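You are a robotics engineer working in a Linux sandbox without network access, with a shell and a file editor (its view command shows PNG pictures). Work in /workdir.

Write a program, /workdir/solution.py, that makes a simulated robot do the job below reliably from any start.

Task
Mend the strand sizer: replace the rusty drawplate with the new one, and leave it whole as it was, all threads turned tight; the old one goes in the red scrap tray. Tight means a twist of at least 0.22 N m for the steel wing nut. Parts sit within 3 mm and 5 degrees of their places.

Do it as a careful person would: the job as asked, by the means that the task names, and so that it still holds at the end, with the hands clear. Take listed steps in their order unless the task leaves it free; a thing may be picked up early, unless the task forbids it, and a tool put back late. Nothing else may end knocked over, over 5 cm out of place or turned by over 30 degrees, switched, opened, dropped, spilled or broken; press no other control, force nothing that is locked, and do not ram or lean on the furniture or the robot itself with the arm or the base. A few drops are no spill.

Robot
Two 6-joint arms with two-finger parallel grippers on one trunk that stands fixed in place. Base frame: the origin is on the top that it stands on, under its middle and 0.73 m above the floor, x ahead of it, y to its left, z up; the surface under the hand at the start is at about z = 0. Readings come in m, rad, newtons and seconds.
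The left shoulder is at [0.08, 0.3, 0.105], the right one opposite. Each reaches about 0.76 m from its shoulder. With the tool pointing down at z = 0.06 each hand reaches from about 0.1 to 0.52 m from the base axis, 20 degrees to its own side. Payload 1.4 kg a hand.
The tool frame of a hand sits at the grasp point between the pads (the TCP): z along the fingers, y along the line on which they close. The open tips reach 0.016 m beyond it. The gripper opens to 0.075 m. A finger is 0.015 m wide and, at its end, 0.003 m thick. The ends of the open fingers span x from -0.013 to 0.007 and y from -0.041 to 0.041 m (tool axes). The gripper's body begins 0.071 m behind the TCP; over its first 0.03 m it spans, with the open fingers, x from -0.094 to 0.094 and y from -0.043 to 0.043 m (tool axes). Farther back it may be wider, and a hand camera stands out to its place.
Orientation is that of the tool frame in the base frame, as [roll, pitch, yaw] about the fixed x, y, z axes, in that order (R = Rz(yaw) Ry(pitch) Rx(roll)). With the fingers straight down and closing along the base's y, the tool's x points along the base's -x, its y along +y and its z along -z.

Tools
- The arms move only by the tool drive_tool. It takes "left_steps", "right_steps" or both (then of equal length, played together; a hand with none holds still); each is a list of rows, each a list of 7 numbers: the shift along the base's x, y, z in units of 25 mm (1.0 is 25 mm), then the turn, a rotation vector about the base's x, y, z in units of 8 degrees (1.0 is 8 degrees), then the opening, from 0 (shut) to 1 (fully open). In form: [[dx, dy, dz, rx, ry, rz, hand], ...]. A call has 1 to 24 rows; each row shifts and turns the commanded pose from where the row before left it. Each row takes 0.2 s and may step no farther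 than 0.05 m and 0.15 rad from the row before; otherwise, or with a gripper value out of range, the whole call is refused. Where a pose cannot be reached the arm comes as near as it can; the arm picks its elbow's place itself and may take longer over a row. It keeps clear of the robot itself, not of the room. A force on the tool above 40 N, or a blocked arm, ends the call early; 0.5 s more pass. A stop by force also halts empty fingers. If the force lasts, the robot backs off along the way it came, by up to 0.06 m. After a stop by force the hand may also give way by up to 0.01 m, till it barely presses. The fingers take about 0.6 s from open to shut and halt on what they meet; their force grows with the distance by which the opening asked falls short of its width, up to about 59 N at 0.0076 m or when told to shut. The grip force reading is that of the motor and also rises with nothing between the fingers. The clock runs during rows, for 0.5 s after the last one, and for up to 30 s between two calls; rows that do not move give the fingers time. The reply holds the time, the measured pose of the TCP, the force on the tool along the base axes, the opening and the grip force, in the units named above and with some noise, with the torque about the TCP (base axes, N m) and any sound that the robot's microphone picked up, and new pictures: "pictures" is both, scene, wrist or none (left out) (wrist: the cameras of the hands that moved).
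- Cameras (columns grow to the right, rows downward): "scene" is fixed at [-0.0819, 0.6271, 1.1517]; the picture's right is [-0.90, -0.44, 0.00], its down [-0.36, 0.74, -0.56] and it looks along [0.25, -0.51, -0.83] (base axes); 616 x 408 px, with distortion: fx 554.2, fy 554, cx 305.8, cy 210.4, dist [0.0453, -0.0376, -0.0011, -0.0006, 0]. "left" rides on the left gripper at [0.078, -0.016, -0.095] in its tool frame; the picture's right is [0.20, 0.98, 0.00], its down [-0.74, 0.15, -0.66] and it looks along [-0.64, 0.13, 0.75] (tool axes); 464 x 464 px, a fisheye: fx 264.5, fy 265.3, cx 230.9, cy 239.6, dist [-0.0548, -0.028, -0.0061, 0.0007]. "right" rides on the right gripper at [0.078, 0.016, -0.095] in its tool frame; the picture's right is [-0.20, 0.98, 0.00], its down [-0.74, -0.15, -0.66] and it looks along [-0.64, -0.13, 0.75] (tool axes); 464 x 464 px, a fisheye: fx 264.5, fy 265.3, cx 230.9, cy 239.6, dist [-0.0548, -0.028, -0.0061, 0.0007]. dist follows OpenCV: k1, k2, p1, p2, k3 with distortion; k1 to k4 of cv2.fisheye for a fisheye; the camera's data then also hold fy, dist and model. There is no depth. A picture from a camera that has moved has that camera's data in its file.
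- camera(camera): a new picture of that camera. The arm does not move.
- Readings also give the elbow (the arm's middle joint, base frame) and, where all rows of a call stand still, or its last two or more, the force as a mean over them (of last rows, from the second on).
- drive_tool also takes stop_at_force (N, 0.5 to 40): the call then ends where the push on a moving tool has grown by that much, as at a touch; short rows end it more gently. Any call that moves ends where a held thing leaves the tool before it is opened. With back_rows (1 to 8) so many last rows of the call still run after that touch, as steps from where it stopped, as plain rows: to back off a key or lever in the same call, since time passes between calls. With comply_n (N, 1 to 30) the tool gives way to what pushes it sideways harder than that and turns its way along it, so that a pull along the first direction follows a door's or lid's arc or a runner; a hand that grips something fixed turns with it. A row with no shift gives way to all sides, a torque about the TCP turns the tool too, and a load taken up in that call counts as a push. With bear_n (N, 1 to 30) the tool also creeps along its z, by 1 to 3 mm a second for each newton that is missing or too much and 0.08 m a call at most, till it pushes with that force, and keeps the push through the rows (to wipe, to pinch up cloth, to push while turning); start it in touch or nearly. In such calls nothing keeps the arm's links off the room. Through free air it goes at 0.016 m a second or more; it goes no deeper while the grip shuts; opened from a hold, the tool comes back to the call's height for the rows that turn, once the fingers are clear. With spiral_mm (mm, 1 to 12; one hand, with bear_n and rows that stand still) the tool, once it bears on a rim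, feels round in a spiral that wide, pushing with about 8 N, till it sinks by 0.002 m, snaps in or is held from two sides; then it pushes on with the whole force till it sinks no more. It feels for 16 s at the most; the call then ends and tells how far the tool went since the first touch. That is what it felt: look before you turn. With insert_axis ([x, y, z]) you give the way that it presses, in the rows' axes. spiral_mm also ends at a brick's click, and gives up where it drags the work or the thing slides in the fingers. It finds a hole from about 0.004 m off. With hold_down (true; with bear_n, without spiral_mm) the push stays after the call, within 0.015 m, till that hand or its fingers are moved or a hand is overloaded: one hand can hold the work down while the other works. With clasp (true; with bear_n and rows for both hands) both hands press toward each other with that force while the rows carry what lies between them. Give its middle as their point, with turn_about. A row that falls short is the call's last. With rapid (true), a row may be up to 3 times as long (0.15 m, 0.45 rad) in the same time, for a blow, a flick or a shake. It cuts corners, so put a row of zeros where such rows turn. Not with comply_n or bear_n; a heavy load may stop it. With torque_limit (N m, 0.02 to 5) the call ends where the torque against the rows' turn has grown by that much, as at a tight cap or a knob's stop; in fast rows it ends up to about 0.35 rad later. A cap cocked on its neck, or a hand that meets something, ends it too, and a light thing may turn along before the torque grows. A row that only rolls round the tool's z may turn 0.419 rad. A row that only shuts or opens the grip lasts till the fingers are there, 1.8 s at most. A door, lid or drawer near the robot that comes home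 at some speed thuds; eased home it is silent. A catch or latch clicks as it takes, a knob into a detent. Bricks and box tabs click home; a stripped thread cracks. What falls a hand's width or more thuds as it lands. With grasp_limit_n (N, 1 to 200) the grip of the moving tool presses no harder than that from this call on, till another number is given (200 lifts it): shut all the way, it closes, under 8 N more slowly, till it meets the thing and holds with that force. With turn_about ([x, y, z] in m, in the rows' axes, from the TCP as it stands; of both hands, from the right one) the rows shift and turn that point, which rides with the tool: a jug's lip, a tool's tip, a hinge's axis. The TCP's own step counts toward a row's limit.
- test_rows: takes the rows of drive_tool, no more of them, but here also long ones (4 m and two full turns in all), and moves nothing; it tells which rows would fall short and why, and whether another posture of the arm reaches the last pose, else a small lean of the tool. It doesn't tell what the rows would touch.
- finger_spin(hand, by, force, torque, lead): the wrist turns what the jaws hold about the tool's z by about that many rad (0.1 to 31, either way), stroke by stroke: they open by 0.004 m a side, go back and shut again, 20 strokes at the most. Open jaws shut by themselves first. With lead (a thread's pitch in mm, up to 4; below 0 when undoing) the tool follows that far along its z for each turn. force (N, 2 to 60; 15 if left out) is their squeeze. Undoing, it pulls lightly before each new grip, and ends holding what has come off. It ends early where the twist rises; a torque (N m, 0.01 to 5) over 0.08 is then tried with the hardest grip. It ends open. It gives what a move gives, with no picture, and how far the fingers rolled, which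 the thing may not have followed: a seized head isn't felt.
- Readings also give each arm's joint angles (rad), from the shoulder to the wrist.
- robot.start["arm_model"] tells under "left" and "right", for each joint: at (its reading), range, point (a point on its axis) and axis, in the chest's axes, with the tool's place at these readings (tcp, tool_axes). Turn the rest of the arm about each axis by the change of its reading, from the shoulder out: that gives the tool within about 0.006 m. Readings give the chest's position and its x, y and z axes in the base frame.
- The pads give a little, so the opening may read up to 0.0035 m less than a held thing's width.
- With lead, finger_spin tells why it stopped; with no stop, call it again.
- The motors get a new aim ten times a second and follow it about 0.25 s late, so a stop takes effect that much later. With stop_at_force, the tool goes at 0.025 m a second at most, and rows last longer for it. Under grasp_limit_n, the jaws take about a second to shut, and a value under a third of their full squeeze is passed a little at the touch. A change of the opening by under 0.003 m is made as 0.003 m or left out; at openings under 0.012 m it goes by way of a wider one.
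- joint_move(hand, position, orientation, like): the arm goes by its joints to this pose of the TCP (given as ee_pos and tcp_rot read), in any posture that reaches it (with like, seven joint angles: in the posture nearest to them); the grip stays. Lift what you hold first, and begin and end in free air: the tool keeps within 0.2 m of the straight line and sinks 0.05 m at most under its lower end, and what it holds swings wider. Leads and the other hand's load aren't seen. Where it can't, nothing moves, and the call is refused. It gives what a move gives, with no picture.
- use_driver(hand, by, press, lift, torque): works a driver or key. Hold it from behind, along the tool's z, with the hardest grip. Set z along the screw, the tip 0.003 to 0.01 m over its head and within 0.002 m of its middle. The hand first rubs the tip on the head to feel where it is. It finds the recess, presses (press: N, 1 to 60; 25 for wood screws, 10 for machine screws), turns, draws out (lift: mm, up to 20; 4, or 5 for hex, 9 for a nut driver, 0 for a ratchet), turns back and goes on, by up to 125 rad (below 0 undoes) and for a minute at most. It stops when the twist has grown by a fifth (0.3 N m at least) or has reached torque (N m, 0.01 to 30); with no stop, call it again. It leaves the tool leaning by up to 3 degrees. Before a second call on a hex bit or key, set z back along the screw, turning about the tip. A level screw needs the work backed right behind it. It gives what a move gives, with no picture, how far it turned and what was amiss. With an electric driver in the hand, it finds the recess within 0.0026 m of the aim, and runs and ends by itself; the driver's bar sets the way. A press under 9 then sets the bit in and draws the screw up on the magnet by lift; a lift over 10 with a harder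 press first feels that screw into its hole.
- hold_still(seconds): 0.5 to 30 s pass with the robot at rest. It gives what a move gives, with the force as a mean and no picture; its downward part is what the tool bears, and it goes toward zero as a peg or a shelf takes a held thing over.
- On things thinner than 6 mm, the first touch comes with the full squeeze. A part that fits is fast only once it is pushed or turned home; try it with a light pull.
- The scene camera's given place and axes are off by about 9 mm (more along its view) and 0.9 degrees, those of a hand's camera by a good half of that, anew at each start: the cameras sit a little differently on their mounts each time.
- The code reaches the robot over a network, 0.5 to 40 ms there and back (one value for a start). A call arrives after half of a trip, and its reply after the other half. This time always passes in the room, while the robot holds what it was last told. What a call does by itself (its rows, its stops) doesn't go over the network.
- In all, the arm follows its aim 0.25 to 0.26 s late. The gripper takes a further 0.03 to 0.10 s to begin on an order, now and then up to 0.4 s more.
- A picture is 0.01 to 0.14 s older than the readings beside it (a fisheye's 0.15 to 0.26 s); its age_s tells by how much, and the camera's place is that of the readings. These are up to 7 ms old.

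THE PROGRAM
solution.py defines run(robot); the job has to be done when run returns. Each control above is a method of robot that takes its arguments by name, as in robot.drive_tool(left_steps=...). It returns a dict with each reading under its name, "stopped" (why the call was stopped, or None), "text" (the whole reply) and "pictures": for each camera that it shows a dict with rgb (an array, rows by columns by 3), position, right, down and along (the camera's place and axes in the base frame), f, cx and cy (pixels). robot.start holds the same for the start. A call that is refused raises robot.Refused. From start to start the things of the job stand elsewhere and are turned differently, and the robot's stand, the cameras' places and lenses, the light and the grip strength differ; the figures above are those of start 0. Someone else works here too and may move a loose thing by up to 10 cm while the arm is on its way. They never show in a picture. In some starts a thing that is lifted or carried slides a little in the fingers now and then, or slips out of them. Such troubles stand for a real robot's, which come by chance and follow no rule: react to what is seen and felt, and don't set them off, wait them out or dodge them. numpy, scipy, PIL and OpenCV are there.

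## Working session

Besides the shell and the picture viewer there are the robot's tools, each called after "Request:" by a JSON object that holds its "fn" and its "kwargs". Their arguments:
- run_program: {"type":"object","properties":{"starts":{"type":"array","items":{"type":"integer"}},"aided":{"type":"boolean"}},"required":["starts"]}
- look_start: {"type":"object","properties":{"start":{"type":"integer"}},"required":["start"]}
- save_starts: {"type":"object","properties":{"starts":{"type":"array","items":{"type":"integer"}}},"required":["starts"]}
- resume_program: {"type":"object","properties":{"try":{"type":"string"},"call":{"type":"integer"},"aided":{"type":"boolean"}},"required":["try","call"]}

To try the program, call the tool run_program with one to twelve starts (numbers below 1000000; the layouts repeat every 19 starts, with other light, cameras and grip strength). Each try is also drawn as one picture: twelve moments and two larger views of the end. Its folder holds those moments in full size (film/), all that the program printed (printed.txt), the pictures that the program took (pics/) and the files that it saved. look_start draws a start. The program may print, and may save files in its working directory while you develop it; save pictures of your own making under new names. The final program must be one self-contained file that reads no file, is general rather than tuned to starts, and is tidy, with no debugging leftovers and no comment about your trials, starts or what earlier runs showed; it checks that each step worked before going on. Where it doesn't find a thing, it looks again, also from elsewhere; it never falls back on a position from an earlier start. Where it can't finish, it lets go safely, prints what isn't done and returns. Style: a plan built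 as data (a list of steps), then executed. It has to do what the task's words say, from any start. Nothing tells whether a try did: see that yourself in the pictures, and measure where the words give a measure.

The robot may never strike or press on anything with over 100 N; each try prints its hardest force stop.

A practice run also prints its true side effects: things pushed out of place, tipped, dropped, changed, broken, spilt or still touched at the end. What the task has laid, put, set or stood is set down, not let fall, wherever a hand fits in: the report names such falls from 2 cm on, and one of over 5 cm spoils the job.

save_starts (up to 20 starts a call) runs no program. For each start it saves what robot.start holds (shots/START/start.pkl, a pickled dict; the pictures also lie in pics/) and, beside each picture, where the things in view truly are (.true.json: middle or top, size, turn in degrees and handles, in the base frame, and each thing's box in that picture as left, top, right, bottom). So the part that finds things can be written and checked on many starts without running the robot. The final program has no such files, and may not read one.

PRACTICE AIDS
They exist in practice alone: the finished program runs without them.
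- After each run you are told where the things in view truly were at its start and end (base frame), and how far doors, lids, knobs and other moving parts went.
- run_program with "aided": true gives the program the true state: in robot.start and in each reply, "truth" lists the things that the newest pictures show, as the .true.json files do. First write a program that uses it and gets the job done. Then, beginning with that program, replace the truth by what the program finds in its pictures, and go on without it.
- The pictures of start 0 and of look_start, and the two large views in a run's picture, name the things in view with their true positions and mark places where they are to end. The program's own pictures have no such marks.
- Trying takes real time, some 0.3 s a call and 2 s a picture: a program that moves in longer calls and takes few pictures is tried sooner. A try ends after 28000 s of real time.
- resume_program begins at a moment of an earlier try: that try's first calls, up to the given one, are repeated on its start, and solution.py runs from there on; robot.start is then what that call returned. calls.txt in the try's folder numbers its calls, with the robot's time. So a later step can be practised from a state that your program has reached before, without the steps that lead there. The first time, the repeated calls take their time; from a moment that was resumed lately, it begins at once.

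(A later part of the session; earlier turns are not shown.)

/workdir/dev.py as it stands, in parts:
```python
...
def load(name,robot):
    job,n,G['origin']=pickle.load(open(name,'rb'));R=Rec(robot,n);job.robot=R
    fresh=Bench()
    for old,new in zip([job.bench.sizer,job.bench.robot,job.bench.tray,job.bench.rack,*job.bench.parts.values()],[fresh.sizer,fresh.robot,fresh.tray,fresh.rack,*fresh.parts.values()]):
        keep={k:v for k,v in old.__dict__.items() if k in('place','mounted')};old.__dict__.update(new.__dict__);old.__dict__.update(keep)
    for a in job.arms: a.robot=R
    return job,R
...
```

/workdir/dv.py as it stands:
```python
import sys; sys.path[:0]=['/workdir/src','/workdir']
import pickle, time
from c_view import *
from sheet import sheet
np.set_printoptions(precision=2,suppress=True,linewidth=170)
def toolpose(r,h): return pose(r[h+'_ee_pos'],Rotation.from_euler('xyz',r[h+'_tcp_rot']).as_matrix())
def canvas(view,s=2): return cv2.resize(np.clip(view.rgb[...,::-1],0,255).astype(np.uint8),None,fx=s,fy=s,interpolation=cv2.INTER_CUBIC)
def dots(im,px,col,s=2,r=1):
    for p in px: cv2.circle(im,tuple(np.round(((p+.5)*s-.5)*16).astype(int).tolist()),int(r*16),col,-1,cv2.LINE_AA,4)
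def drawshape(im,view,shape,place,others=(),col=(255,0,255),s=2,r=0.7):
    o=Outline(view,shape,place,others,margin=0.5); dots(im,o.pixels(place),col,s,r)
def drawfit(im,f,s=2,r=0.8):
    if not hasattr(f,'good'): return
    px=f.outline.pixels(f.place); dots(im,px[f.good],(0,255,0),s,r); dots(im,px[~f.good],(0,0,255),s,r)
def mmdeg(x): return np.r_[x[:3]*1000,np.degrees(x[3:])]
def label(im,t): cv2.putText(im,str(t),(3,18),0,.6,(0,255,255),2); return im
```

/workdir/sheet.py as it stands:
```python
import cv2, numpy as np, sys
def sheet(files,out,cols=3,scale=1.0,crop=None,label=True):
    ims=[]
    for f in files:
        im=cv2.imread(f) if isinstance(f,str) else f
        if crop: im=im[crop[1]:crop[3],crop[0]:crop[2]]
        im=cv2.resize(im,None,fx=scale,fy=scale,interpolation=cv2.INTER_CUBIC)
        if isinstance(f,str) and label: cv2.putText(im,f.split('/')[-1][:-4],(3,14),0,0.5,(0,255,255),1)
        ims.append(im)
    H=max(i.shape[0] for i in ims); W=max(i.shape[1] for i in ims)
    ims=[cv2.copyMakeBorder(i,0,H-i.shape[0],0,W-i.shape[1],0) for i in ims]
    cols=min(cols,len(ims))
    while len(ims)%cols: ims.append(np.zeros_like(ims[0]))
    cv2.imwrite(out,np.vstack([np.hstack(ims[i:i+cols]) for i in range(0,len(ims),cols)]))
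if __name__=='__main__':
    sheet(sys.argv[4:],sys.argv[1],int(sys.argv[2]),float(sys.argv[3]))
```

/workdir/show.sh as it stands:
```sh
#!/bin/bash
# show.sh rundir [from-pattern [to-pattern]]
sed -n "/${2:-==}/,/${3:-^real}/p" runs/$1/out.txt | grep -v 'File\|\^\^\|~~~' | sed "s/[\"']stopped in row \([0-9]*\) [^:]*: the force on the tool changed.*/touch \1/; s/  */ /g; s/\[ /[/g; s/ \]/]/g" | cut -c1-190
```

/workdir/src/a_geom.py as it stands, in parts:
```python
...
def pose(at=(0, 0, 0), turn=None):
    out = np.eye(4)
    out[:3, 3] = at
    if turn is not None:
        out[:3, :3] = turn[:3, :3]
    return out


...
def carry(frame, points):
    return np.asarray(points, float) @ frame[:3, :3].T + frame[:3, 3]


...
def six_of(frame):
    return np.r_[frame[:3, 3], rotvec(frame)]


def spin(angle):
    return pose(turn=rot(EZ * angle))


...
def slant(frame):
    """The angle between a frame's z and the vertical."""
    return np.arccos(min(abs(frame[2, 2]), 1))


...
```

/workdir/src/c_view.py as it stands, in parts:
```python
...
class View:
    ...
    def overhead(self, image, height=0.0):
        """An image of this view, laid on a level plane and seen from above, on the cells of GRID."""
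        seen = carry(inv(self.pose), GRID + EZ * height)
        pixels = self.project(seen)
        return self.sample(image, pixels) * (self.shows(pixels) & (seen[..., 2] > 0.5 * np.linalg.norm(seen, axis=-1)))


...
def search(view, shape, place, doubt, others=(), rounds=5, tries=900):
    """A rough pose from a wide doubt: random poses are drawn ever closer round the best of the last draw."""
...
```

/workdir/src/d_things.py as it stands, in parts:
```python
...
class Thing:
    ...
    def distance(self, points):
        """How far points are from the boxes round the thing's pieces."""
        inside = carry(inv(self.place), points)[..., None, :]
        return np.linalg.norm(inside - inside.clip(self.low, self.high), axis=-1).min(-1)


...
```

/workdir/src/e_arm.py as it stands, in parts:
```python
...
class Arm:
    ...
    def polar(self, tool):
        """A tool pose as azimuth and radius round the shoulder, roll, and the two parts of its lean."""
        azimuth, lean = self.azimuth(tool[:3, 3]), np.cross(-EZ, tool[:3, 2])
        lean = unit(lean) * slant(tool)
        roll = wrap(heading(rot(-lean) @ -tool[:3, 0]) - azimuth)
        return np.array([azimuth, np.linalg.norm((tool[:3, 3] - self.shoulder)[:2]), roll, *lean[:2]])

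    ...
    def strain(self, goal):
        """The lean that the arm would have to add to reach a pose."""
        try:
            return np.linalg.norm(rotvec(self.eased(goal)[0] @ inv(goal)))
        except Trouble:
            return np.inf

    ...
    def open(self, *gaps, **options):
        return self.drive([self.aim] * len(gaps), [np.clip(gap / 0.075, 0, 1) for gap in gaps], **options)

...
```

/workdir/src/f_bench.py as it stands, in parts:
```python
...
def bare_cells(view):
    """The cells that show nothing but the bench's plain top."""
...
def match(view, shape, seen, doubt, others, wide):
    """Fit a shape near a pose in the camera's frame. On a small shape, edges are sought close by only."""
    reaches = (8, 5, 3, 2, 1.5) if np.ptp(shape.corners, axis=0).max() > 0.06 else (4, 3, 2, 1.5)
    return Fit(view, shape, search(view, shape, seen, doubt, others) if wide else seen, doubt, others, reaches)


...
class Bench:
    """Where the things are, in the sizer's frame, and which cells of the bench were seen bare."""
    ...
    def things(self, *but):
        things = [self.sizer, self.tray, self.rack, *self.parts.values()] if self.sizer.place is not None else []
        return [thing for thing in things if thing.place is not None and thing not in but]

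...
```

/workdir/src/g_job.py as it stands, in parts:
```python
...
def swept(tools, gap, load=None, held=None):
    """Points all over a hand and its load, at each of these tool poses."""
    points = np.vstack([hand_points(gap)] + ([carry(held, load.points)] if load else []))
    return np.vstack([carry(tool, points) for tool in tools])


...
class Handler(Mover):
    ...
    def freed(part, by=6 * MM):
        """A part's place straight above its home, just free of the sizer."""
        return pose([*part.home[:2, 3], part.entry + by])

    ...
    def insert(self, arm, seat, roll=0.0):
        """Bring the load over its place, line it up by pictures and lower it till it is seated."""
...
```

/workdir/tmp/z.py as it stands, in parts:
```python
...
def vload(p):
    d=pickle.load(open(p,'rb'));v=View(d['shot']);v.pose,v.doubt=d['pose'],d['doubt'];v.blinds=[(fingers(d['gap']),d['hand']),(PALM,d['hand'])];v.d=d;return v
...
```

View /workdir/tmp/s.png

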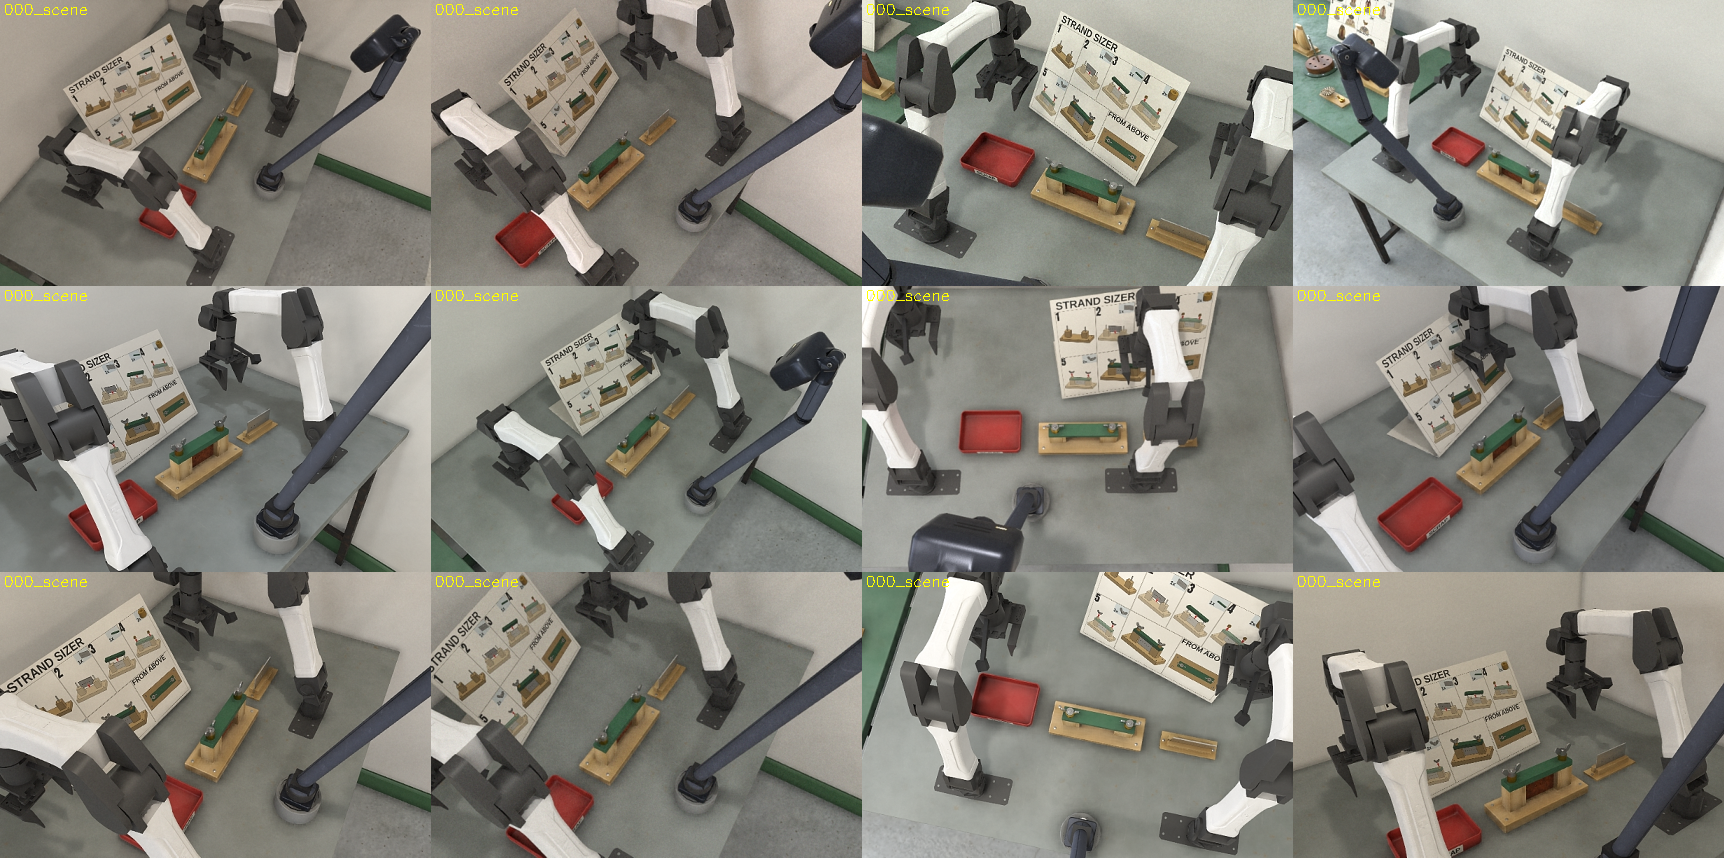

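```bash
cd /workdir && cat > stats.py <<'E'
import sys,re,glob,numpy as np
for d in sorted(glob.glob(f'runs/{sys.argv[1]}_start*')):
    L=open(d+'/out.txt').read().split('\n');step='';out=[]
    nl=nf=0
    for i,l in enumerate(L):
        if l.startswith('=='): step=' '.join(l.split()[1:5])[:24]
        if l.strip().startswith('look'):
            n=l.split()[1];nl+=1;nf+='located False' in l
        if 'felt' in l:
            ch=np.array(re.search(r'change \[([^\]]*)\]',l).group(1).split(),float)
            f=l.split()[1]
            if f!='True' or abs(ch[:3]).max()>1.3 or abs(ch[3:5]).max()>1.5: out.append(f'   {step} #{n} felt {f} {ch}')
        if re.match(r'\s*(follow|follow_nut|seated) #',l) and 'False' in l: out.append(f'   {step} '+' '.join(l.split()[:7]))
    print(d,'looks',nl,'unlocated',nf);print('\n'.join(out))
E
python3 stats.py 021 | cut -c1-130 | head -150
```

```text
runs/021_start38 looks 75 unlocated 10
   4 take_off right collar #188 felt 1 [ 0.41 -1.18  2.67  0.78  0.24  3.67]
runs/021_start39 looks 53 unlocated 5
   3 take_off left collar #165 felt 1 [-0.    0.24 -3.51 -1.02  0.32 -4.67]
   7 put_on new plate #262 felt 1 [ 0.54  0.69 -1.32 -0.4   0.12 -0.21]
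   8 put_on clamp bar #299 felt False [0. 0. 0. 0. 0. 0.]
   8 put_on clamp bar #301 felt 1 [  0.05  -3.37   2.4  -19.31   0.11   0.34]
   8 put_on clamp bar #307 felt False [0. 0. 0. 0. 0. 0.]
   8 put_on clamp bar #310 felt False [0. 0. 0. 0. 0. 0.]
   8 put_on clamp bar #317 felt False [0. 0. 0. 0. 0. 0.]
   8 put_on clamp bar #319 felt False [0. 0. 0. 0. 0. 0.]
runs/021_start40 looks 74 unlocated 10
   1 unscrew right wing #80 felt 1 [ 0.2  -0.15 -1.32 -0.8   2.73 -0.09]
   3 take_off left collar #164 felt 1 [ 0.17  0.92  0.85 -2.22  0.33 -1.29]
   4 take_off right collar #191 felt 1 [-0.91  0.1   1.53  1.83 -0.16  0.18]
   7 put_on new plate #270 felt False [0. 0. 0. 0. 0. 0.]
   7 put_on new plate #272 felt 1 [ 0.45  0.35  0.82  0.55 -0.47  0.51]
   12 screw_on right wing #472 felt 1 [ 0.92  0.19 -1.28 -0.36  1.95 -0.3 ]
runs/021_start42 looks 73 unlocated 10
   3 take_off left collar #166 felt 1 [-0.    0.11  1.06 -1.62  0.1  -1.3 ]
   4 take_off right collar #190 felt 1 [-0.05 -0.58  1.8   1.13  0.02  5.82]
   7 put_on new plate #264 felt False [0. 0. 0. 0. 0. 0.]
   7 put_on new plate #267 felt False [0. 0. 0. 0. 0. 0.]
   10 put_on left collar follow #341 t=534.5 left collar False [-101.04
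   12 screw_on right wing #458 felt 1 [ 2.01 -0.48 -0.68 -0.07  0.55 -1.18]
runs/021_start43 looks 73 unlocated 7
   1 unscrew right wing #78 felt 1 [  0.44   0.31   0.76  -0.04   2.06 -12.33]
   3 take_off left collar #166 felt 1 [ 0.51  0.6   1.45 -1.52  0.29 -3.16]
   7 put_on new plate #258 felt 1 [-0.49 -2.09 -3.92 -2.63  1.44 -0.54]
   7 put_on new plate #263 felt 1 [ 0.5   2.23  1.34  1.95 -0.8   1.06]
   9 put_on right collar follow #313 t=539.0 right collar False [
   11 screw_on left wing #387 felt 1 [-1.22  0.01 -1.5   0.17 -1.16 -0.06]
runs/021_start45 looks 75 unlocated 4
   2 unscrew left wing #140 felt 1 [-1.32 -1.55  2.62 -1.35  2.12  3.1 ]
   7 put_on new plate #273 felt 1 [ 0.11  0.54 -3.03 -0.13  0.28  0.02]
   9 put_on right collar #324 felt 1 [-1.35  1.7  -1.69  2.49 -0.23  4.35]
   11 screw_on left wing #376 felt 1 [ 0.96  0.33 -0.98 -0.47  3.09 -0.47]
runs/021_start46 looks 54 unlocated 8
   2 unscrew left wing #144 felt 1 [ -1.52   0.76   0.66  -0.37  -1.9  -11.3 ]
   3 take_off left collar #165 felt 1 [ 0.19  0.73  1.4  -1.27  0.18 -3.56]
   4 take_off right collar #187 felt 1 [ 0.25 -0.63  1.9   0.75  0.22 -2.35]
   7 put_on new plate #262 felt 1 [ 0.18  0.53 -6.72  1.5  -0.28 -0.12]
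   9 put_on right collar follow #322 t=528.4 right collar False [
   9 put_on right collar follow #329 t=542.1 right collar False [
   9 put_on right collar follow #336 t=555.7 right collar False [
runs/021_start47 looks 72 unlocated 7

runs/021_start48 looks 28 unlocated 0
   1 unscrew right wing #86 felt 1 [ 1.45  0.02 -9.27  1.65 -6.7  -0.93]
runs/021_start49 looks 37 unlocated 6
   1 unscrew right wing #80 felt 1 [-0.43 -0.6  -0.25 -1.14  2.75 -0.92]
   3 take_off left collar #161 felt 1 [ 0.34 -0.05  1.56  1.14  0.1   3.21]
   3 take_off left collar #164 felt 1 [ 0.04  0.32 -3.74  1.34 -0.07  4.83]
   4 take_off right collar #181 felt 1 [ 0.05 -0.45  1.49  0.76  0.22  6.73]
runs/021_start51 looks 72 unlocated 11
   4 take_off right collar #180 felt 1 [ 0.5  -1.04  1.23  0.79  0.41  0.91]
   7 put_on new plate #244 felt 1 [ 0.02 -0.85  8.56 -3.26  1.33 -0.29]
   7 put_on new plate #249 felt 1 [ 0.82  2.19 -8.64  2.58 -1.27  0.38]
   10 put_on left collar #331 felt 1 [ 1.43  2.59 -1.96  1.53 -0.79  0.73]
runs/021_start53 looks 72 unlocated 7
   1 unscrew right wing #78 felt 1 [ 1.38  0.39 -2.55 -0.11  2.12  0.86]
   2 unscrew left wing #144 felt 1 [ 1.65  0.58 -2.69 -0.29  1.88  0.31]
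   11 screw_on left wing #352 felt False [0. 0. 0. 0. 0. 0.]
```

```bash
cd /workdir && cat > tmp/err.py <<'E'
import sys;sys.path.insert(0,'/workdir')
from dv import *
from g_job import *
import glob
B=Bench()
NAME={'right wing nut':'steel wing nut','left wing nut':'steel wing nut','right collar':'brass collar','left collar':'brass collar','clamp bar':'green clamp bar','rusty plate':'rusty drawplate','new plate':'new drawplate'}
rows={}
for d in sorted(glob.glob(f'runs/{sys.argv[1]}_start*')):
    for f in sorted(glob.glob(d+'/views/*.pkl')):
        v=pickle.load(open(f,'rb'))
        if not v['load'] or not v['truth']: continue
        p=B.parts[v['load']];P=v['pose']@v['hand']@v['held'];c=carry(P,[0,0,{'nut':.012,'lar':.007,'bar':.008,'ate':.0275}[v['load'][-3:]]])
        T=[(np.array(t['centre'])-v['origin'],t) for t in v['truth'] if t['name']==NAME[v['load']]]
        if not T: continue
        t,tt=min(T,key=lambda t:np.linalg.norm(t[0]-c));e=(c-t)*1000
        if np.linalg.norm(e)>15: continue
        over=np.linalg.norm((P-p.home)[:2,3])<.004 and P[2,3]<p.entry+.0085
        rows.setdefault((NAME[v['load']],over),[]).append((e,d[-2:],f[-8:-4],np.degrees(slant(P)),tt['tilt']))
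for k,r in sorted(rows.items()):
    e=np.array([x[0] for x in r]);print(k,len(r),'mean',e.mean(0),'sd',e.std(0),'max',abs(e).max(0))
    if k[1]:
        for x in r:
            if np.linalg.norm(x[0][:2])>1.2: print('      ',x)
E
python3 tmp/err.py 021
```

```text
('brass collar', np.False_) 74 mean [-0.31 -0.06  1.29] sd [0.93 1.1  1.22] max [2.84 3.57 4.4 ]
('brass collar', np.True_) 20 mean [-0.91 -0.25  1.35] sd [0.9  0.83 1.14] max [2.43 2.12 3.54]
       (array([-0.93, -1.09,  2.79]), '38', '0329', np.float64(0.3713181193825521), 0)
       (array([-0.99,  1.28,  0.77]), '38', '0357', np.float64(0.21964800436850168), 0)
       (array([-1.86, -2.12,  0.72]), '40', '0331', np.float64(2.7275074087700952), 3)
       (array([-2.43,  0.73,  3.54]), '40', '0367', np.float64(0.3467135175282914), 0)
       (array([-2.04, -1.13,  2.25]), '42', '0326', np.float64(0.1668552108158487), 0)
       (array([-1.72,  0.72,  2.02]), '42', '0362', np.float64(0.3131591841579978), 0)
       (array([-1.24,  0.83,  1.33]), '43', '0364', np.float64(0.3942523648041586), 1)
       (array([-1.41, -0.5 ,  0.13]), '45', '0355', np.float64(1.0292613910123587), 1)
       (array([-1.73, -0.38,  0.84]), '53', '0308', np.float64(0.20699383432736743), 0)
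       (array([-2.07, -0.03,  1.39]), '53', '0330', np.float64(2.1218202858425), 2)
       (array([-1.19, -0.99,  1.5 ]), '53', '0333', np.float64(0.8013988342670098), 1)
('green clamp bar', np.False_) 39 mean [-0.3  -0.16  0.7 ] sd [0.86 0.55 0.9 ] max [2.89 1.46 2.79]
('green clamp bar', np.True_) 12 mean [ 0.09 -0.24  0.43] sd [0.58 0.52 0.56] max [1.45 1.26 1.45]
       (array([-1.45, -0.79, -0.03]), '40', '0301', np.float64(0.5239106194965073), 0)
       (array([ 0.37, -1.26,  0.2 ]), '47', '0288', np.float64(0.3090356179571845), 0)
('new drawplate', np.False_) 14 mean [-0.73  0.27  0.33] sd [0.89 0.79 2.83] max [3.04 1.37 9.28]
('new drawplate', np.True_) 16 mean [-0.02  0.36 -0.22] sd [0.77 0.5  1.45] max [2.29 1.54 3.16]
       (array([-2.29, -0.64,  0.86]), '42', '0264', np.float64(0.5439899901565045), 1)
       (array([ 1.36,  1.01, -2.65]), '43', '0267', np.float64(0.10543216108456532), 1)
       (array([ 0.49,  1.54, -3.16]), '45', '0275', np.float64(0.20508628384262234), 0)
('rusty drawplate', np.False_) 21 mean [-0.46  0.32 -0.11] sd [0.82 0.82 2.56] max [2.38 1.92 7.42]
('rusty drawplate', np.True_) 2 mean [ 0.04 -0.87 -0.99] sd [0.21 0.04 0.09] max [0.26 0.91 1.08]
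('steel wing nut', np.False_) 78 mean [-0.13  0.04  0.51] sd [0.63 0.97 2.05] max [ 1.84  3.93 11.92]
('steel wing nut', np.True_) 18 mean [-0.28  0.12 -0.2 ] sd [0.69 0.98 1.4 ] max [1.88 2.05 2.87]
       (array([ 0.15,  2.05, -2.27]), '38', '0383', np.float64(0.23780993257412655), 0)
       (array([-0.51,  1.54, -1.17]), '38', '0453', np.float64(0.4562302692113868), 0)
       (array([-1.88, -0.73,  2.04]), '40', '0397', np.float64(0.21486413230207002), 2)
       (array([-0.52, -1.59,  2.87]), '40', '0409', np.float64(0.16386582897671684), 1)
       (array([ 1.22,  1.05, -1.19]), '43', '0392', np.float64(0.40260762947371576), 1)
       (array([ 0.66, -1.11, -0.19]), '43', '0464', np.float64(0.2930299940205114), 0)
       (array([-1.21, -0.7 ,  2.84]), '51', '0438', np.float64(0.4502917122919606), 1)
       (array([-0.59,  1.41, -0.81]), '53', '0429', np.float64(0.32389629555069843), 0)
```

```bash
cd /workdir && cat tmp/z.py; ls runs/021_start42/views | head -8; ls runs/021_start42/pics | head; F=""; for s in 42 49 47; do for f in $(ls runs/021_start$s/views | head -6); do F="$F runs/021_start$s/v${f%.pkl}.jpg"; done; done; python3 sheet.py tmp/s.png 6 0.33 $F
```

```text
import sys; sys.path.insert(0,'/workdir')
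from dv import *
from f_bench import *
def vload(p):
    d=pickle.load(open(p,'rb'));v=View(d['shot']);v.pose,v.doubt=d['pose'],d['doubt'];v.blinds=[(fingers(d['gap']),d['hand']),(PALM,d['hand'])];v.d=d;return v
def crop(im,c,r,s): 
    c=np.round(np.array(c)*s).astype(int)+r*s;return np.ascontiguousarray(cv2.copyMakeBorder(im,*[r*s]*4,0)[c[1]-r*s:c[1]+r*s,c[0]-r*s:c[0]+r*s])
if __name__=='__main__':
    ims=[]
    for n in (20,23,25,83,86,93):
        v=vload(f'runs/017_start3/views/{n:04d}.pkl');d=v.d
        P=d['hand']@d['held'] if d['load'] else inv(v.pose)@d['places']['right wing nut']
        ims.append(crop(canvas(v,5),v.project(carry(P,[0,0,.012])),58,5))
    sheet(ims,'tmp/a.png',3)
0008.pkl
0010.pkl
0012.pkl
0017.pkl
0019.pkl
0021.pkl
0025.pkl
0028.pkl
000_left.json
000_left.png
000_right.json
000_right.png
000_scene.json
000_scene.png
006_scene.json
006_scene.png
010_left.json
010_left.png
```

View /workdir/tmp/s.png

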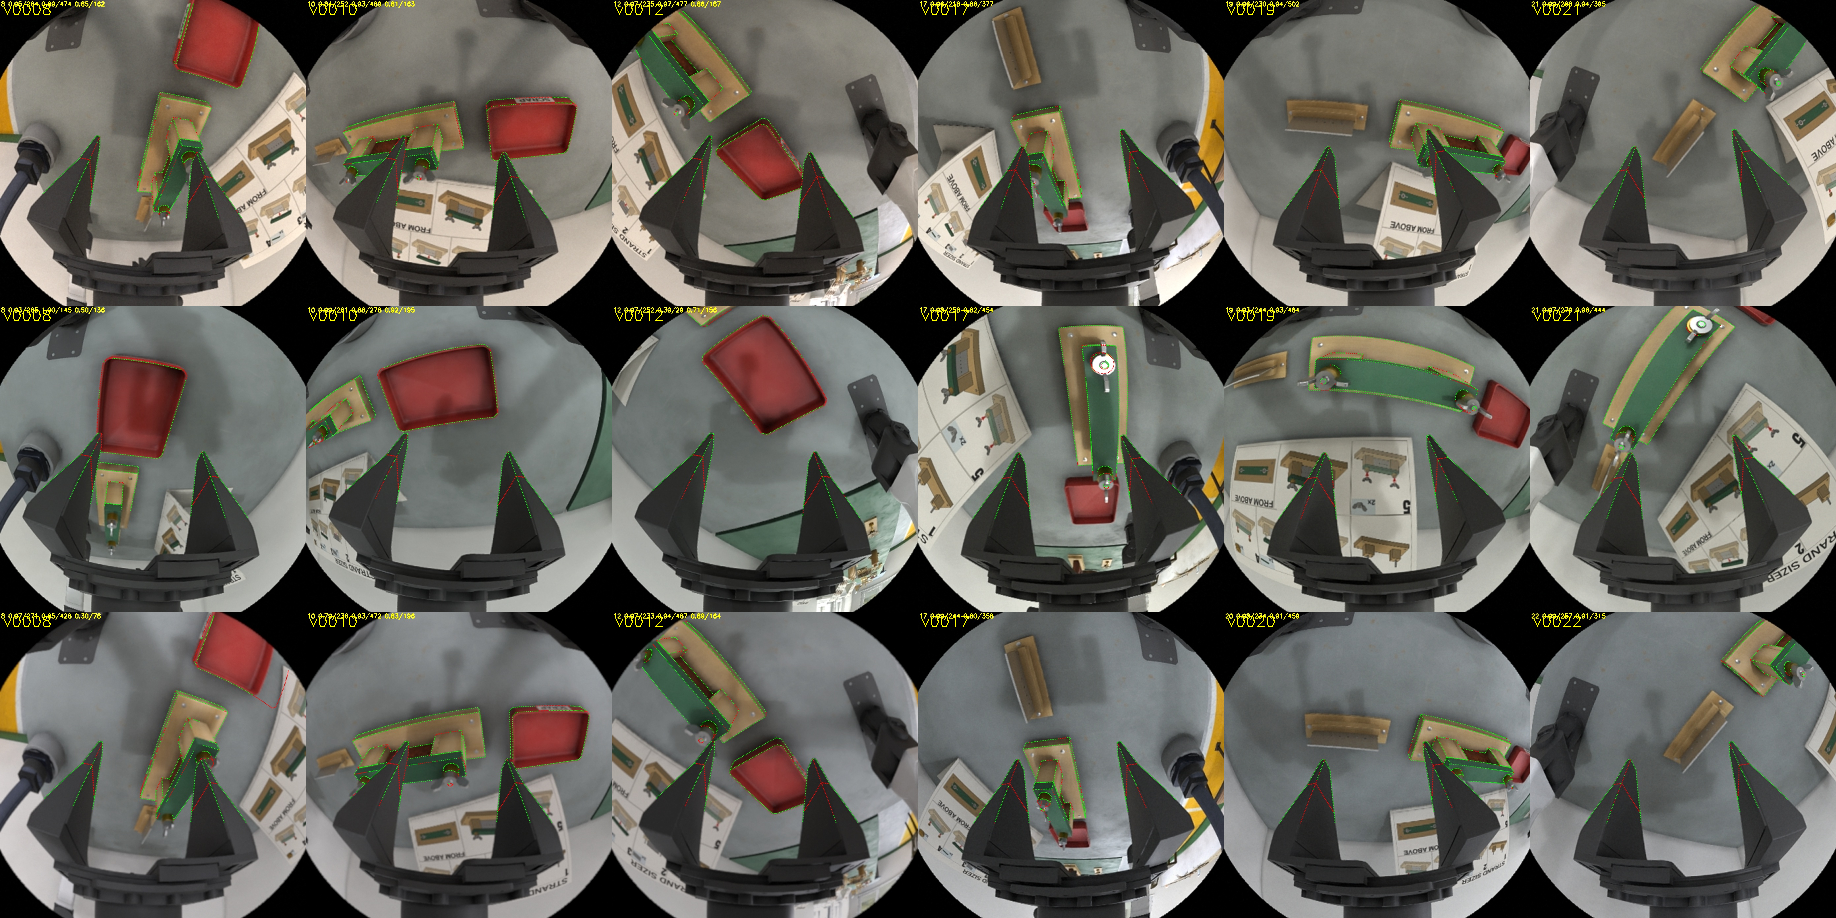

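```bash
cd /workdir && ./show.sh 021_start49 '== 0' '== 1' | head -40; cat > tmp/t5.py <<'E'
from z import *
import glob,json
from PIL import Image
def survey(d):
    fs=sorted(glob.glob(d+'/views/*.pkl'))[:6];return [vload(f) for f in fs]
def truth_of(vs,name):
    for v in vs:
        for t in v.d['truth'] or []:
            if t['name']==name: return np.array(t['centre'])-v.d['origin'],t['yaw']
if __name__=='__main__':
  ims=[]
  for s in (42,49,47,39,46,53):
    vs=survey(f'runs/021_start{s}')
    acc=np.zeros(GRID.shape[:2]+(3,));n=np.zeros(GRID.shape[:2])
    mn=np.full(GRID.shape[:2],999.)
    for v in vs:
        level=cv2.GaussianBlur(v.rgb.mean(2),(0,0),1.0);grey=np.linalg.norm(v.tint,axis=2)<.13
        near=v.overhead(level*grey)[np.linalg.norm(GRID,axis=2)<.2];usual=np.median(near[near>60])
        o=v.overhead(level/usual);acc[...,1]+=bare_cells(v);acc[...,2]+=o>1.25
    im=(acc*50).clip(0,255).astype(np.uint8)
    c,yaw=truth_of(vs,'leaflet');P=pose(c*[1,1,0])@spin(yaw*DEG)
    q=carry(P,[(-.21,-.0965,0),(.21,-.0965,0),(.21,.0965,0),(-.21,.0965,0)])
    cv2.polylines(im,[np.round((q[:,:2]+SPAN)/CELL).astype(np.int32)],True,(255,255,255))
    ims.append(label(im,s))
  sheet(ims,'tmp/a.png',3)
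E
python3 tmp/t5.py
```

```text
== 0 survey None call 0 t=0 real 0
 go #2 t=5.1 tool [256.88 333.82 164.05] roll 0 lag [-0.1 -0.8 -0.9] F [1.9 0.3 1.1] Tz 0.03 gap 74.9
 go #4 t=7.1 tool [257.39 -334.42 165.15] roll -0 lag [0.4 0.4 0.2] F [2.2 0.3 0.8] Tz 0.00 gap 74.9
 go #7 t=13.8 tool [16.57 286.39 184.36] roll -45 lag [-0.5 0. -0.6] F [0.5 -0.31 1.3] Tz -0.01 gap 74.9
 look 8 left tool [27.46 303.87 184.39] located True jump [10.89 17.48 0.04 1.54 -1.71 0.77]
 find #8 t=13.8 scrap tray False 
 go #9 t=17.9 tool [21.91 298.3 184.51] roll 25 lag [0.1 0.6 -0.5] F [0.38 -1.21 0.] Tz -0.07 gap 74.9
 look 10 left tool [19.76 294.5 186.6] located True jump [-2.15 -3.8 2.08 1. -0.07 -1.18]
 find #10 t=17.9 scrap tray True [19.39 258.47 -1.32 0. 0. 0.08]
 go #11 t=22.6 tool [24.23 286.26 184.86] roll 90 lag [-0.2 1. -0.2] F [1.99 -0.43 2.] Tz -0.04 gap 74.9
 look 12 left tool [24.23 286.25 184.85] located False jump [-0.01 -0.01 -0. 0.01 0.01 -0.]
 find #12 t=22.6 scrap tray True [18.66 259.52 -2.62 0. 0. 0.62]
 go #14 t=27.1 tool [81.79 461.35 165.17] roll -0 lag [-0.8 0.9 0.3] F [0.6 -0.01 0.9] Tz 0.00 gap 74.9
 go #16 t=32.2 tool [12.24 -30.54 185.15] roll 45 lag [0.3 0.2 0.2] F [0.51 0.79 1.] Tz -0.03 gap 74.9
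 look 17 right tool [31.8 -22.64 186.45] located True jump [19.56 7.9 1.3 -3.07 -0.81 5.61]
 find #17 t=32.2 plate rack False 
 go #18 t=37.1 tool [36.5 -24.13 185.31] roll -25 lag [1.1 0.4 0.3] F [0.82 0.99 1.] Tz 0.03 gap 74.9
 look 19 right tool [33.82 -23.36 186.1] located True jump [-2.67 0.77 0.79 0.06 -0.14 0.63]
 find #19 t=37.1 plate rack True [-0.67 -250.52 0.46 0. 0. -0.15]
 go #20 t=42.3 tool [36.78 -16.04 185.05] roll -90 lag [0.1 -0.8 0.] F [-0.28 1.1 1.3] Tz 0.02 gap 74.9
 look 21 right tool [36.51 -16.44 186.93] located True jump [-0.27 -0.4 1.88 0.19 -0.38 0.71]
 find #21 t=42.3 plate rack True [0.05 -250.16 0.26 0. 0. 0.35]
== 1 unscrew right wing nut call 21 t=42.3 real 129
```

View /workdir/tmp/a.png

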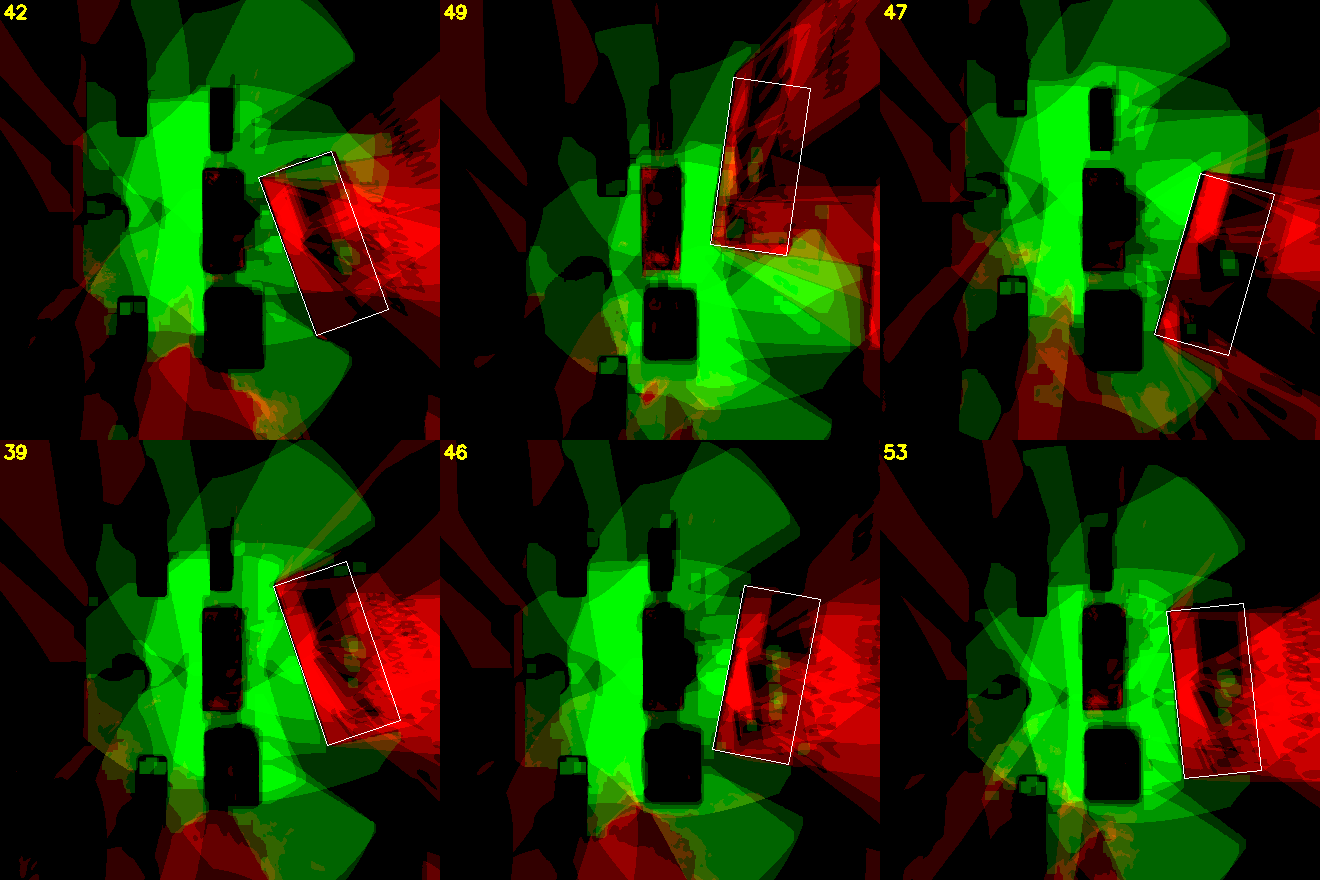

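```bash
cd /workdir && cat > tmp/t6.py <<'E'
from t5 import *
def shades(view):
    level=cv2.GaussianBlur(view.rgb.mean(2),(0,0),1.0);grey=np.linalg.norm(view.tint,axis=2)<.13
    near=view.overhead(level*grey)[np.linalg.norm(GRID,axis=2)<.2];usual=np.median(near[near>60])
    return level/usual
def leaflet(tally):
    reach=int(.26/CELL);xy=np.stack(np.meshgrid(*[np.arange(-reach,reach+1)*CELL]*2,[0.]),-1)[:,:,0]
    best=(-1e9,None)
    for yaw in np.arange(0,360,3)*DEG:
        x,y,_=np.moveaxis(carry(spin(-yaw),xy),-1,0)
        inner=(abs(y)<.21)&(x>0)&(x<.04);outer=(abs(y)<.24)&(x>-.03)&(x<.04)&~inner
        sc=cv2.filter2D(tally,-1,(inner/inner.sum()-outer/outer.sum()).astype(np.float32),borderType=cv2.BORDER_CONSTANT)
        k=np.unravel_index(sc.argmax(),sc.shape)
        if sc[k]>best[0]: best=(sc[k],pose(GRID[k])@spin(yaw)@pose(EX*.0965))
    return best
for s in (38,39,40,42,43,45,46,47,48,49,51,53):
    vs=survey(f'runs/021_start{s}');t0=time.time()
    tally=sum(v.overhead(((shades(v)>1.2)&(np.linalg.norm(v.tint,axis=2)<.25)).astype(np.float32))*(np.linalg.norm(GRID-v.pose[:3,3],axis=2)<2.2*v.pose[2,3])-bare_cells(v) for v in vs)
    sc,P=leaflet(np.clip(tally,-1,1).astype(np.float32))
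    c,yaw=truth_of(vs,'leaflet');T=pose(c*[1,1,0])@spin(yaw*DEG+np.pi/2)
    print(s,round(float(sc),2),mmdeg(six_of(inv(T)@P)),round(time.time()-t0,1))
E
python3 tmp/t6.py
cat > tmp/t7.py <<'E'
import sys;sys.path.insert(0,'/workdir')
import dev
from dev import *
job,n,o=pickle.load(open('runs/021_start49/ck7.pkl','rb'))
b=job.bench;p=b.new
for t in b.things()+[b.robot]: print(t.name,mmdeg(six_of(t.place)))
for arm in job.arms:
  for g in p.grasps:
    f=p.place@g;pts=swept([f],p.opening)
    print(arm.side,g[:3,3],np.degrees(slant(g)).round(),np.degrees(arm.polar(f)[2]).round(),arm.polar(f)[1].round(3),[(t.name,round(t.distance(pts).min()*1000,1)) for t in [b.robot]+b.things(p) if t.distance(pts).min()<.015],arm.strain(f),arm.strain(job.freed(p)@g),arm.strain(p.home@g))
E
python3 tmp/t7.py | grep -v ^left
```

```text
38 1.85 [2.85 4.87 0.   0.   0.   1.  ] 3.4
39 1.85 [0.51 0.9  0.   0.   0.   1.  ] 2.4
40 1.57 [ 1.36  4.63  0.    0.    0.   -1.  ] 2.2
42 1.8 [ 1.99  0.64  0.    0.    0.   -1.  ] 2.1
43 1.8 [3.42 2.54 0.   0.   0.   1.  ] 2.4
45 1.81 [ 1.19  1.18  0.    0.    0.   -1.  ] 2.3
46 1.78 [2.15 1.17 0.   0.   0.   1.  ] 2.3
47 1.74 [ 4.4  -9.25  0.    0.    0.    2.  ] 2.3
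48 1.79 [ 1.43  0.54  0.    0.    0.   -1.  ] 2.8
49 1.65 [ 1.31 -0.09  0.    0.    0.    1.  ] 3.0
51 1.74 [ 2.36 -0.39  0.    0.    0.    1.  ] 2.4
53 1.83 [-0.31 -2.13  0.    0.    0.    0.  ] 2.5
sizer [0. 0. 0. 0. 0. 0.]
scrap tray [ 19.33 261.38   3.42   0.     0.     0.  ]
plate rack [   0.05 -250.16    0.26    0.      0.      0.35]
right wing nut [  91.03 -150.36    2.23    0.      0.     29.68]
right collar [  79.38 -239.73    3.19   -0.     -0.   -119.93]
clamp bar [101.05  59.84   2.4    0.     0.   -14.58]
new plate [   0.05 -250.16    6.26    0.      0.      0.35]
robot [-186.93  131.18    0.      0.      0.     -0.93]
right [0.   0.   0.05] 0.0 -49.0 0.145 [] 0.0 inf inf
right [0.   0.   0.05] 5.0 -49.0 0.145 [] 0.0 inf inf
right [0.   0.   0.05] 10.0 -49.0 0.145 [] 0.0 inf inf
right [0.   0.   0.05] 15.0 -49.0 0.145 [] 0.0 inf inf
right [0.   0.01 0.05] 0.0 -54.0 0.135 [] 0.0 inf inf
right [0.   0.01 0.05] 5.0 -54.0 0.135 [] 0.0 inf inf
right [0.   0.01 0.05] 10.0 -54.0 0.135 [] 0.0 inf inf
right [0.   0.01 0.05] 15.0 -54.0 0.135 [] 0.0 inf inf
right [0.   0.   0.05] 0.0 131.0 0.145 [] inf 0.0 0.0
right [0.   0.   0.05] 5.0 131.0 0.145 [] inf 0.0 0.0
right [0.   0.   0.05] 10.0 131.0 0.145 [] inf 0.0 0.0
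right [0.   0.   0.05] 15.0 131.0 0.145 [] inf 0.0 0.0
right [ 0.   -0.01  0.05] 0.0 135.0 0.155 [] inf 0.0 0.0
right [ 0.   -0.01  0.05] 5.0 135.0 0.155 [] inf 0.0 0.0
right [ 0.   -0.01  0.05] 10.0 135.0 0.155 [] inf 0.0 0.0
right [ 0.   -0.01  0.05] 15.0 135.0 0.155 [] inf 0.0 0.0
```

```bash
cd /workdir && python3 - <<'E'
import pickle,numpy as np
np.set_printoptions(precision=3,suppress=True)
s=pickle.load(open('shots/11/start.pkl','rb'))
m=s['arm_model']['right']
for k,v in m.items(): print(k,np.array(v))
print(np.degrees(m['range']))
E
python3 - <<'E'
import json
d=json.load(open('/workdir/shots/0/pics/000_scene.true.json'))
for t in d: print(t)
E
```

```text
at [0.005 0.072 0.    1.729 1.341 1.569 0.013]
range [[-2.583  3.019]
 [-1.536  2.059]
 [ 0.     0.   ]
 [ 0.035  3.054]
 [-1.536  1.536]
 [ 0.035  3.107]
 [-2.059  2.059]]
point [[ 0.06  -0.3   -0.041]
 [ 0.08  -0.3    0.   ]
 [ 0.08  -0.3    0.   ]
 [ 0.099 -0.3    0.263]
 [ 0.351 -0.299  0.266]
 [ 0.391 -0.298  0.192]
 [ 0.351 -0.299  0.157]]
axis [[ 0.     0.     1.   ]
 [-0.005  1.     0.   ]
 [ 0.     0.     0.   ]
 [-0.005  1.     0.   ]
 [-0.005  1.     0.   ]
 [-1.    -0.005  0.   ]
 [-0.     0.002 -1.   ]]
slides [False False False False False False False]
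tcp [ 0.307 -0.298  0.026]
tool_axes [[-1.     0.008  0.   ]
 [ 0.008  1.     0.002]
 [-0.     0.002 -1.   ]]
[[-148.  173.]
 [ -88.  118.]
 [   0.    0.]
 [   2.  175.]
 [ -88.   88.]
 [   2.  178.]
 [-118.  118.]]
time_s
things
```

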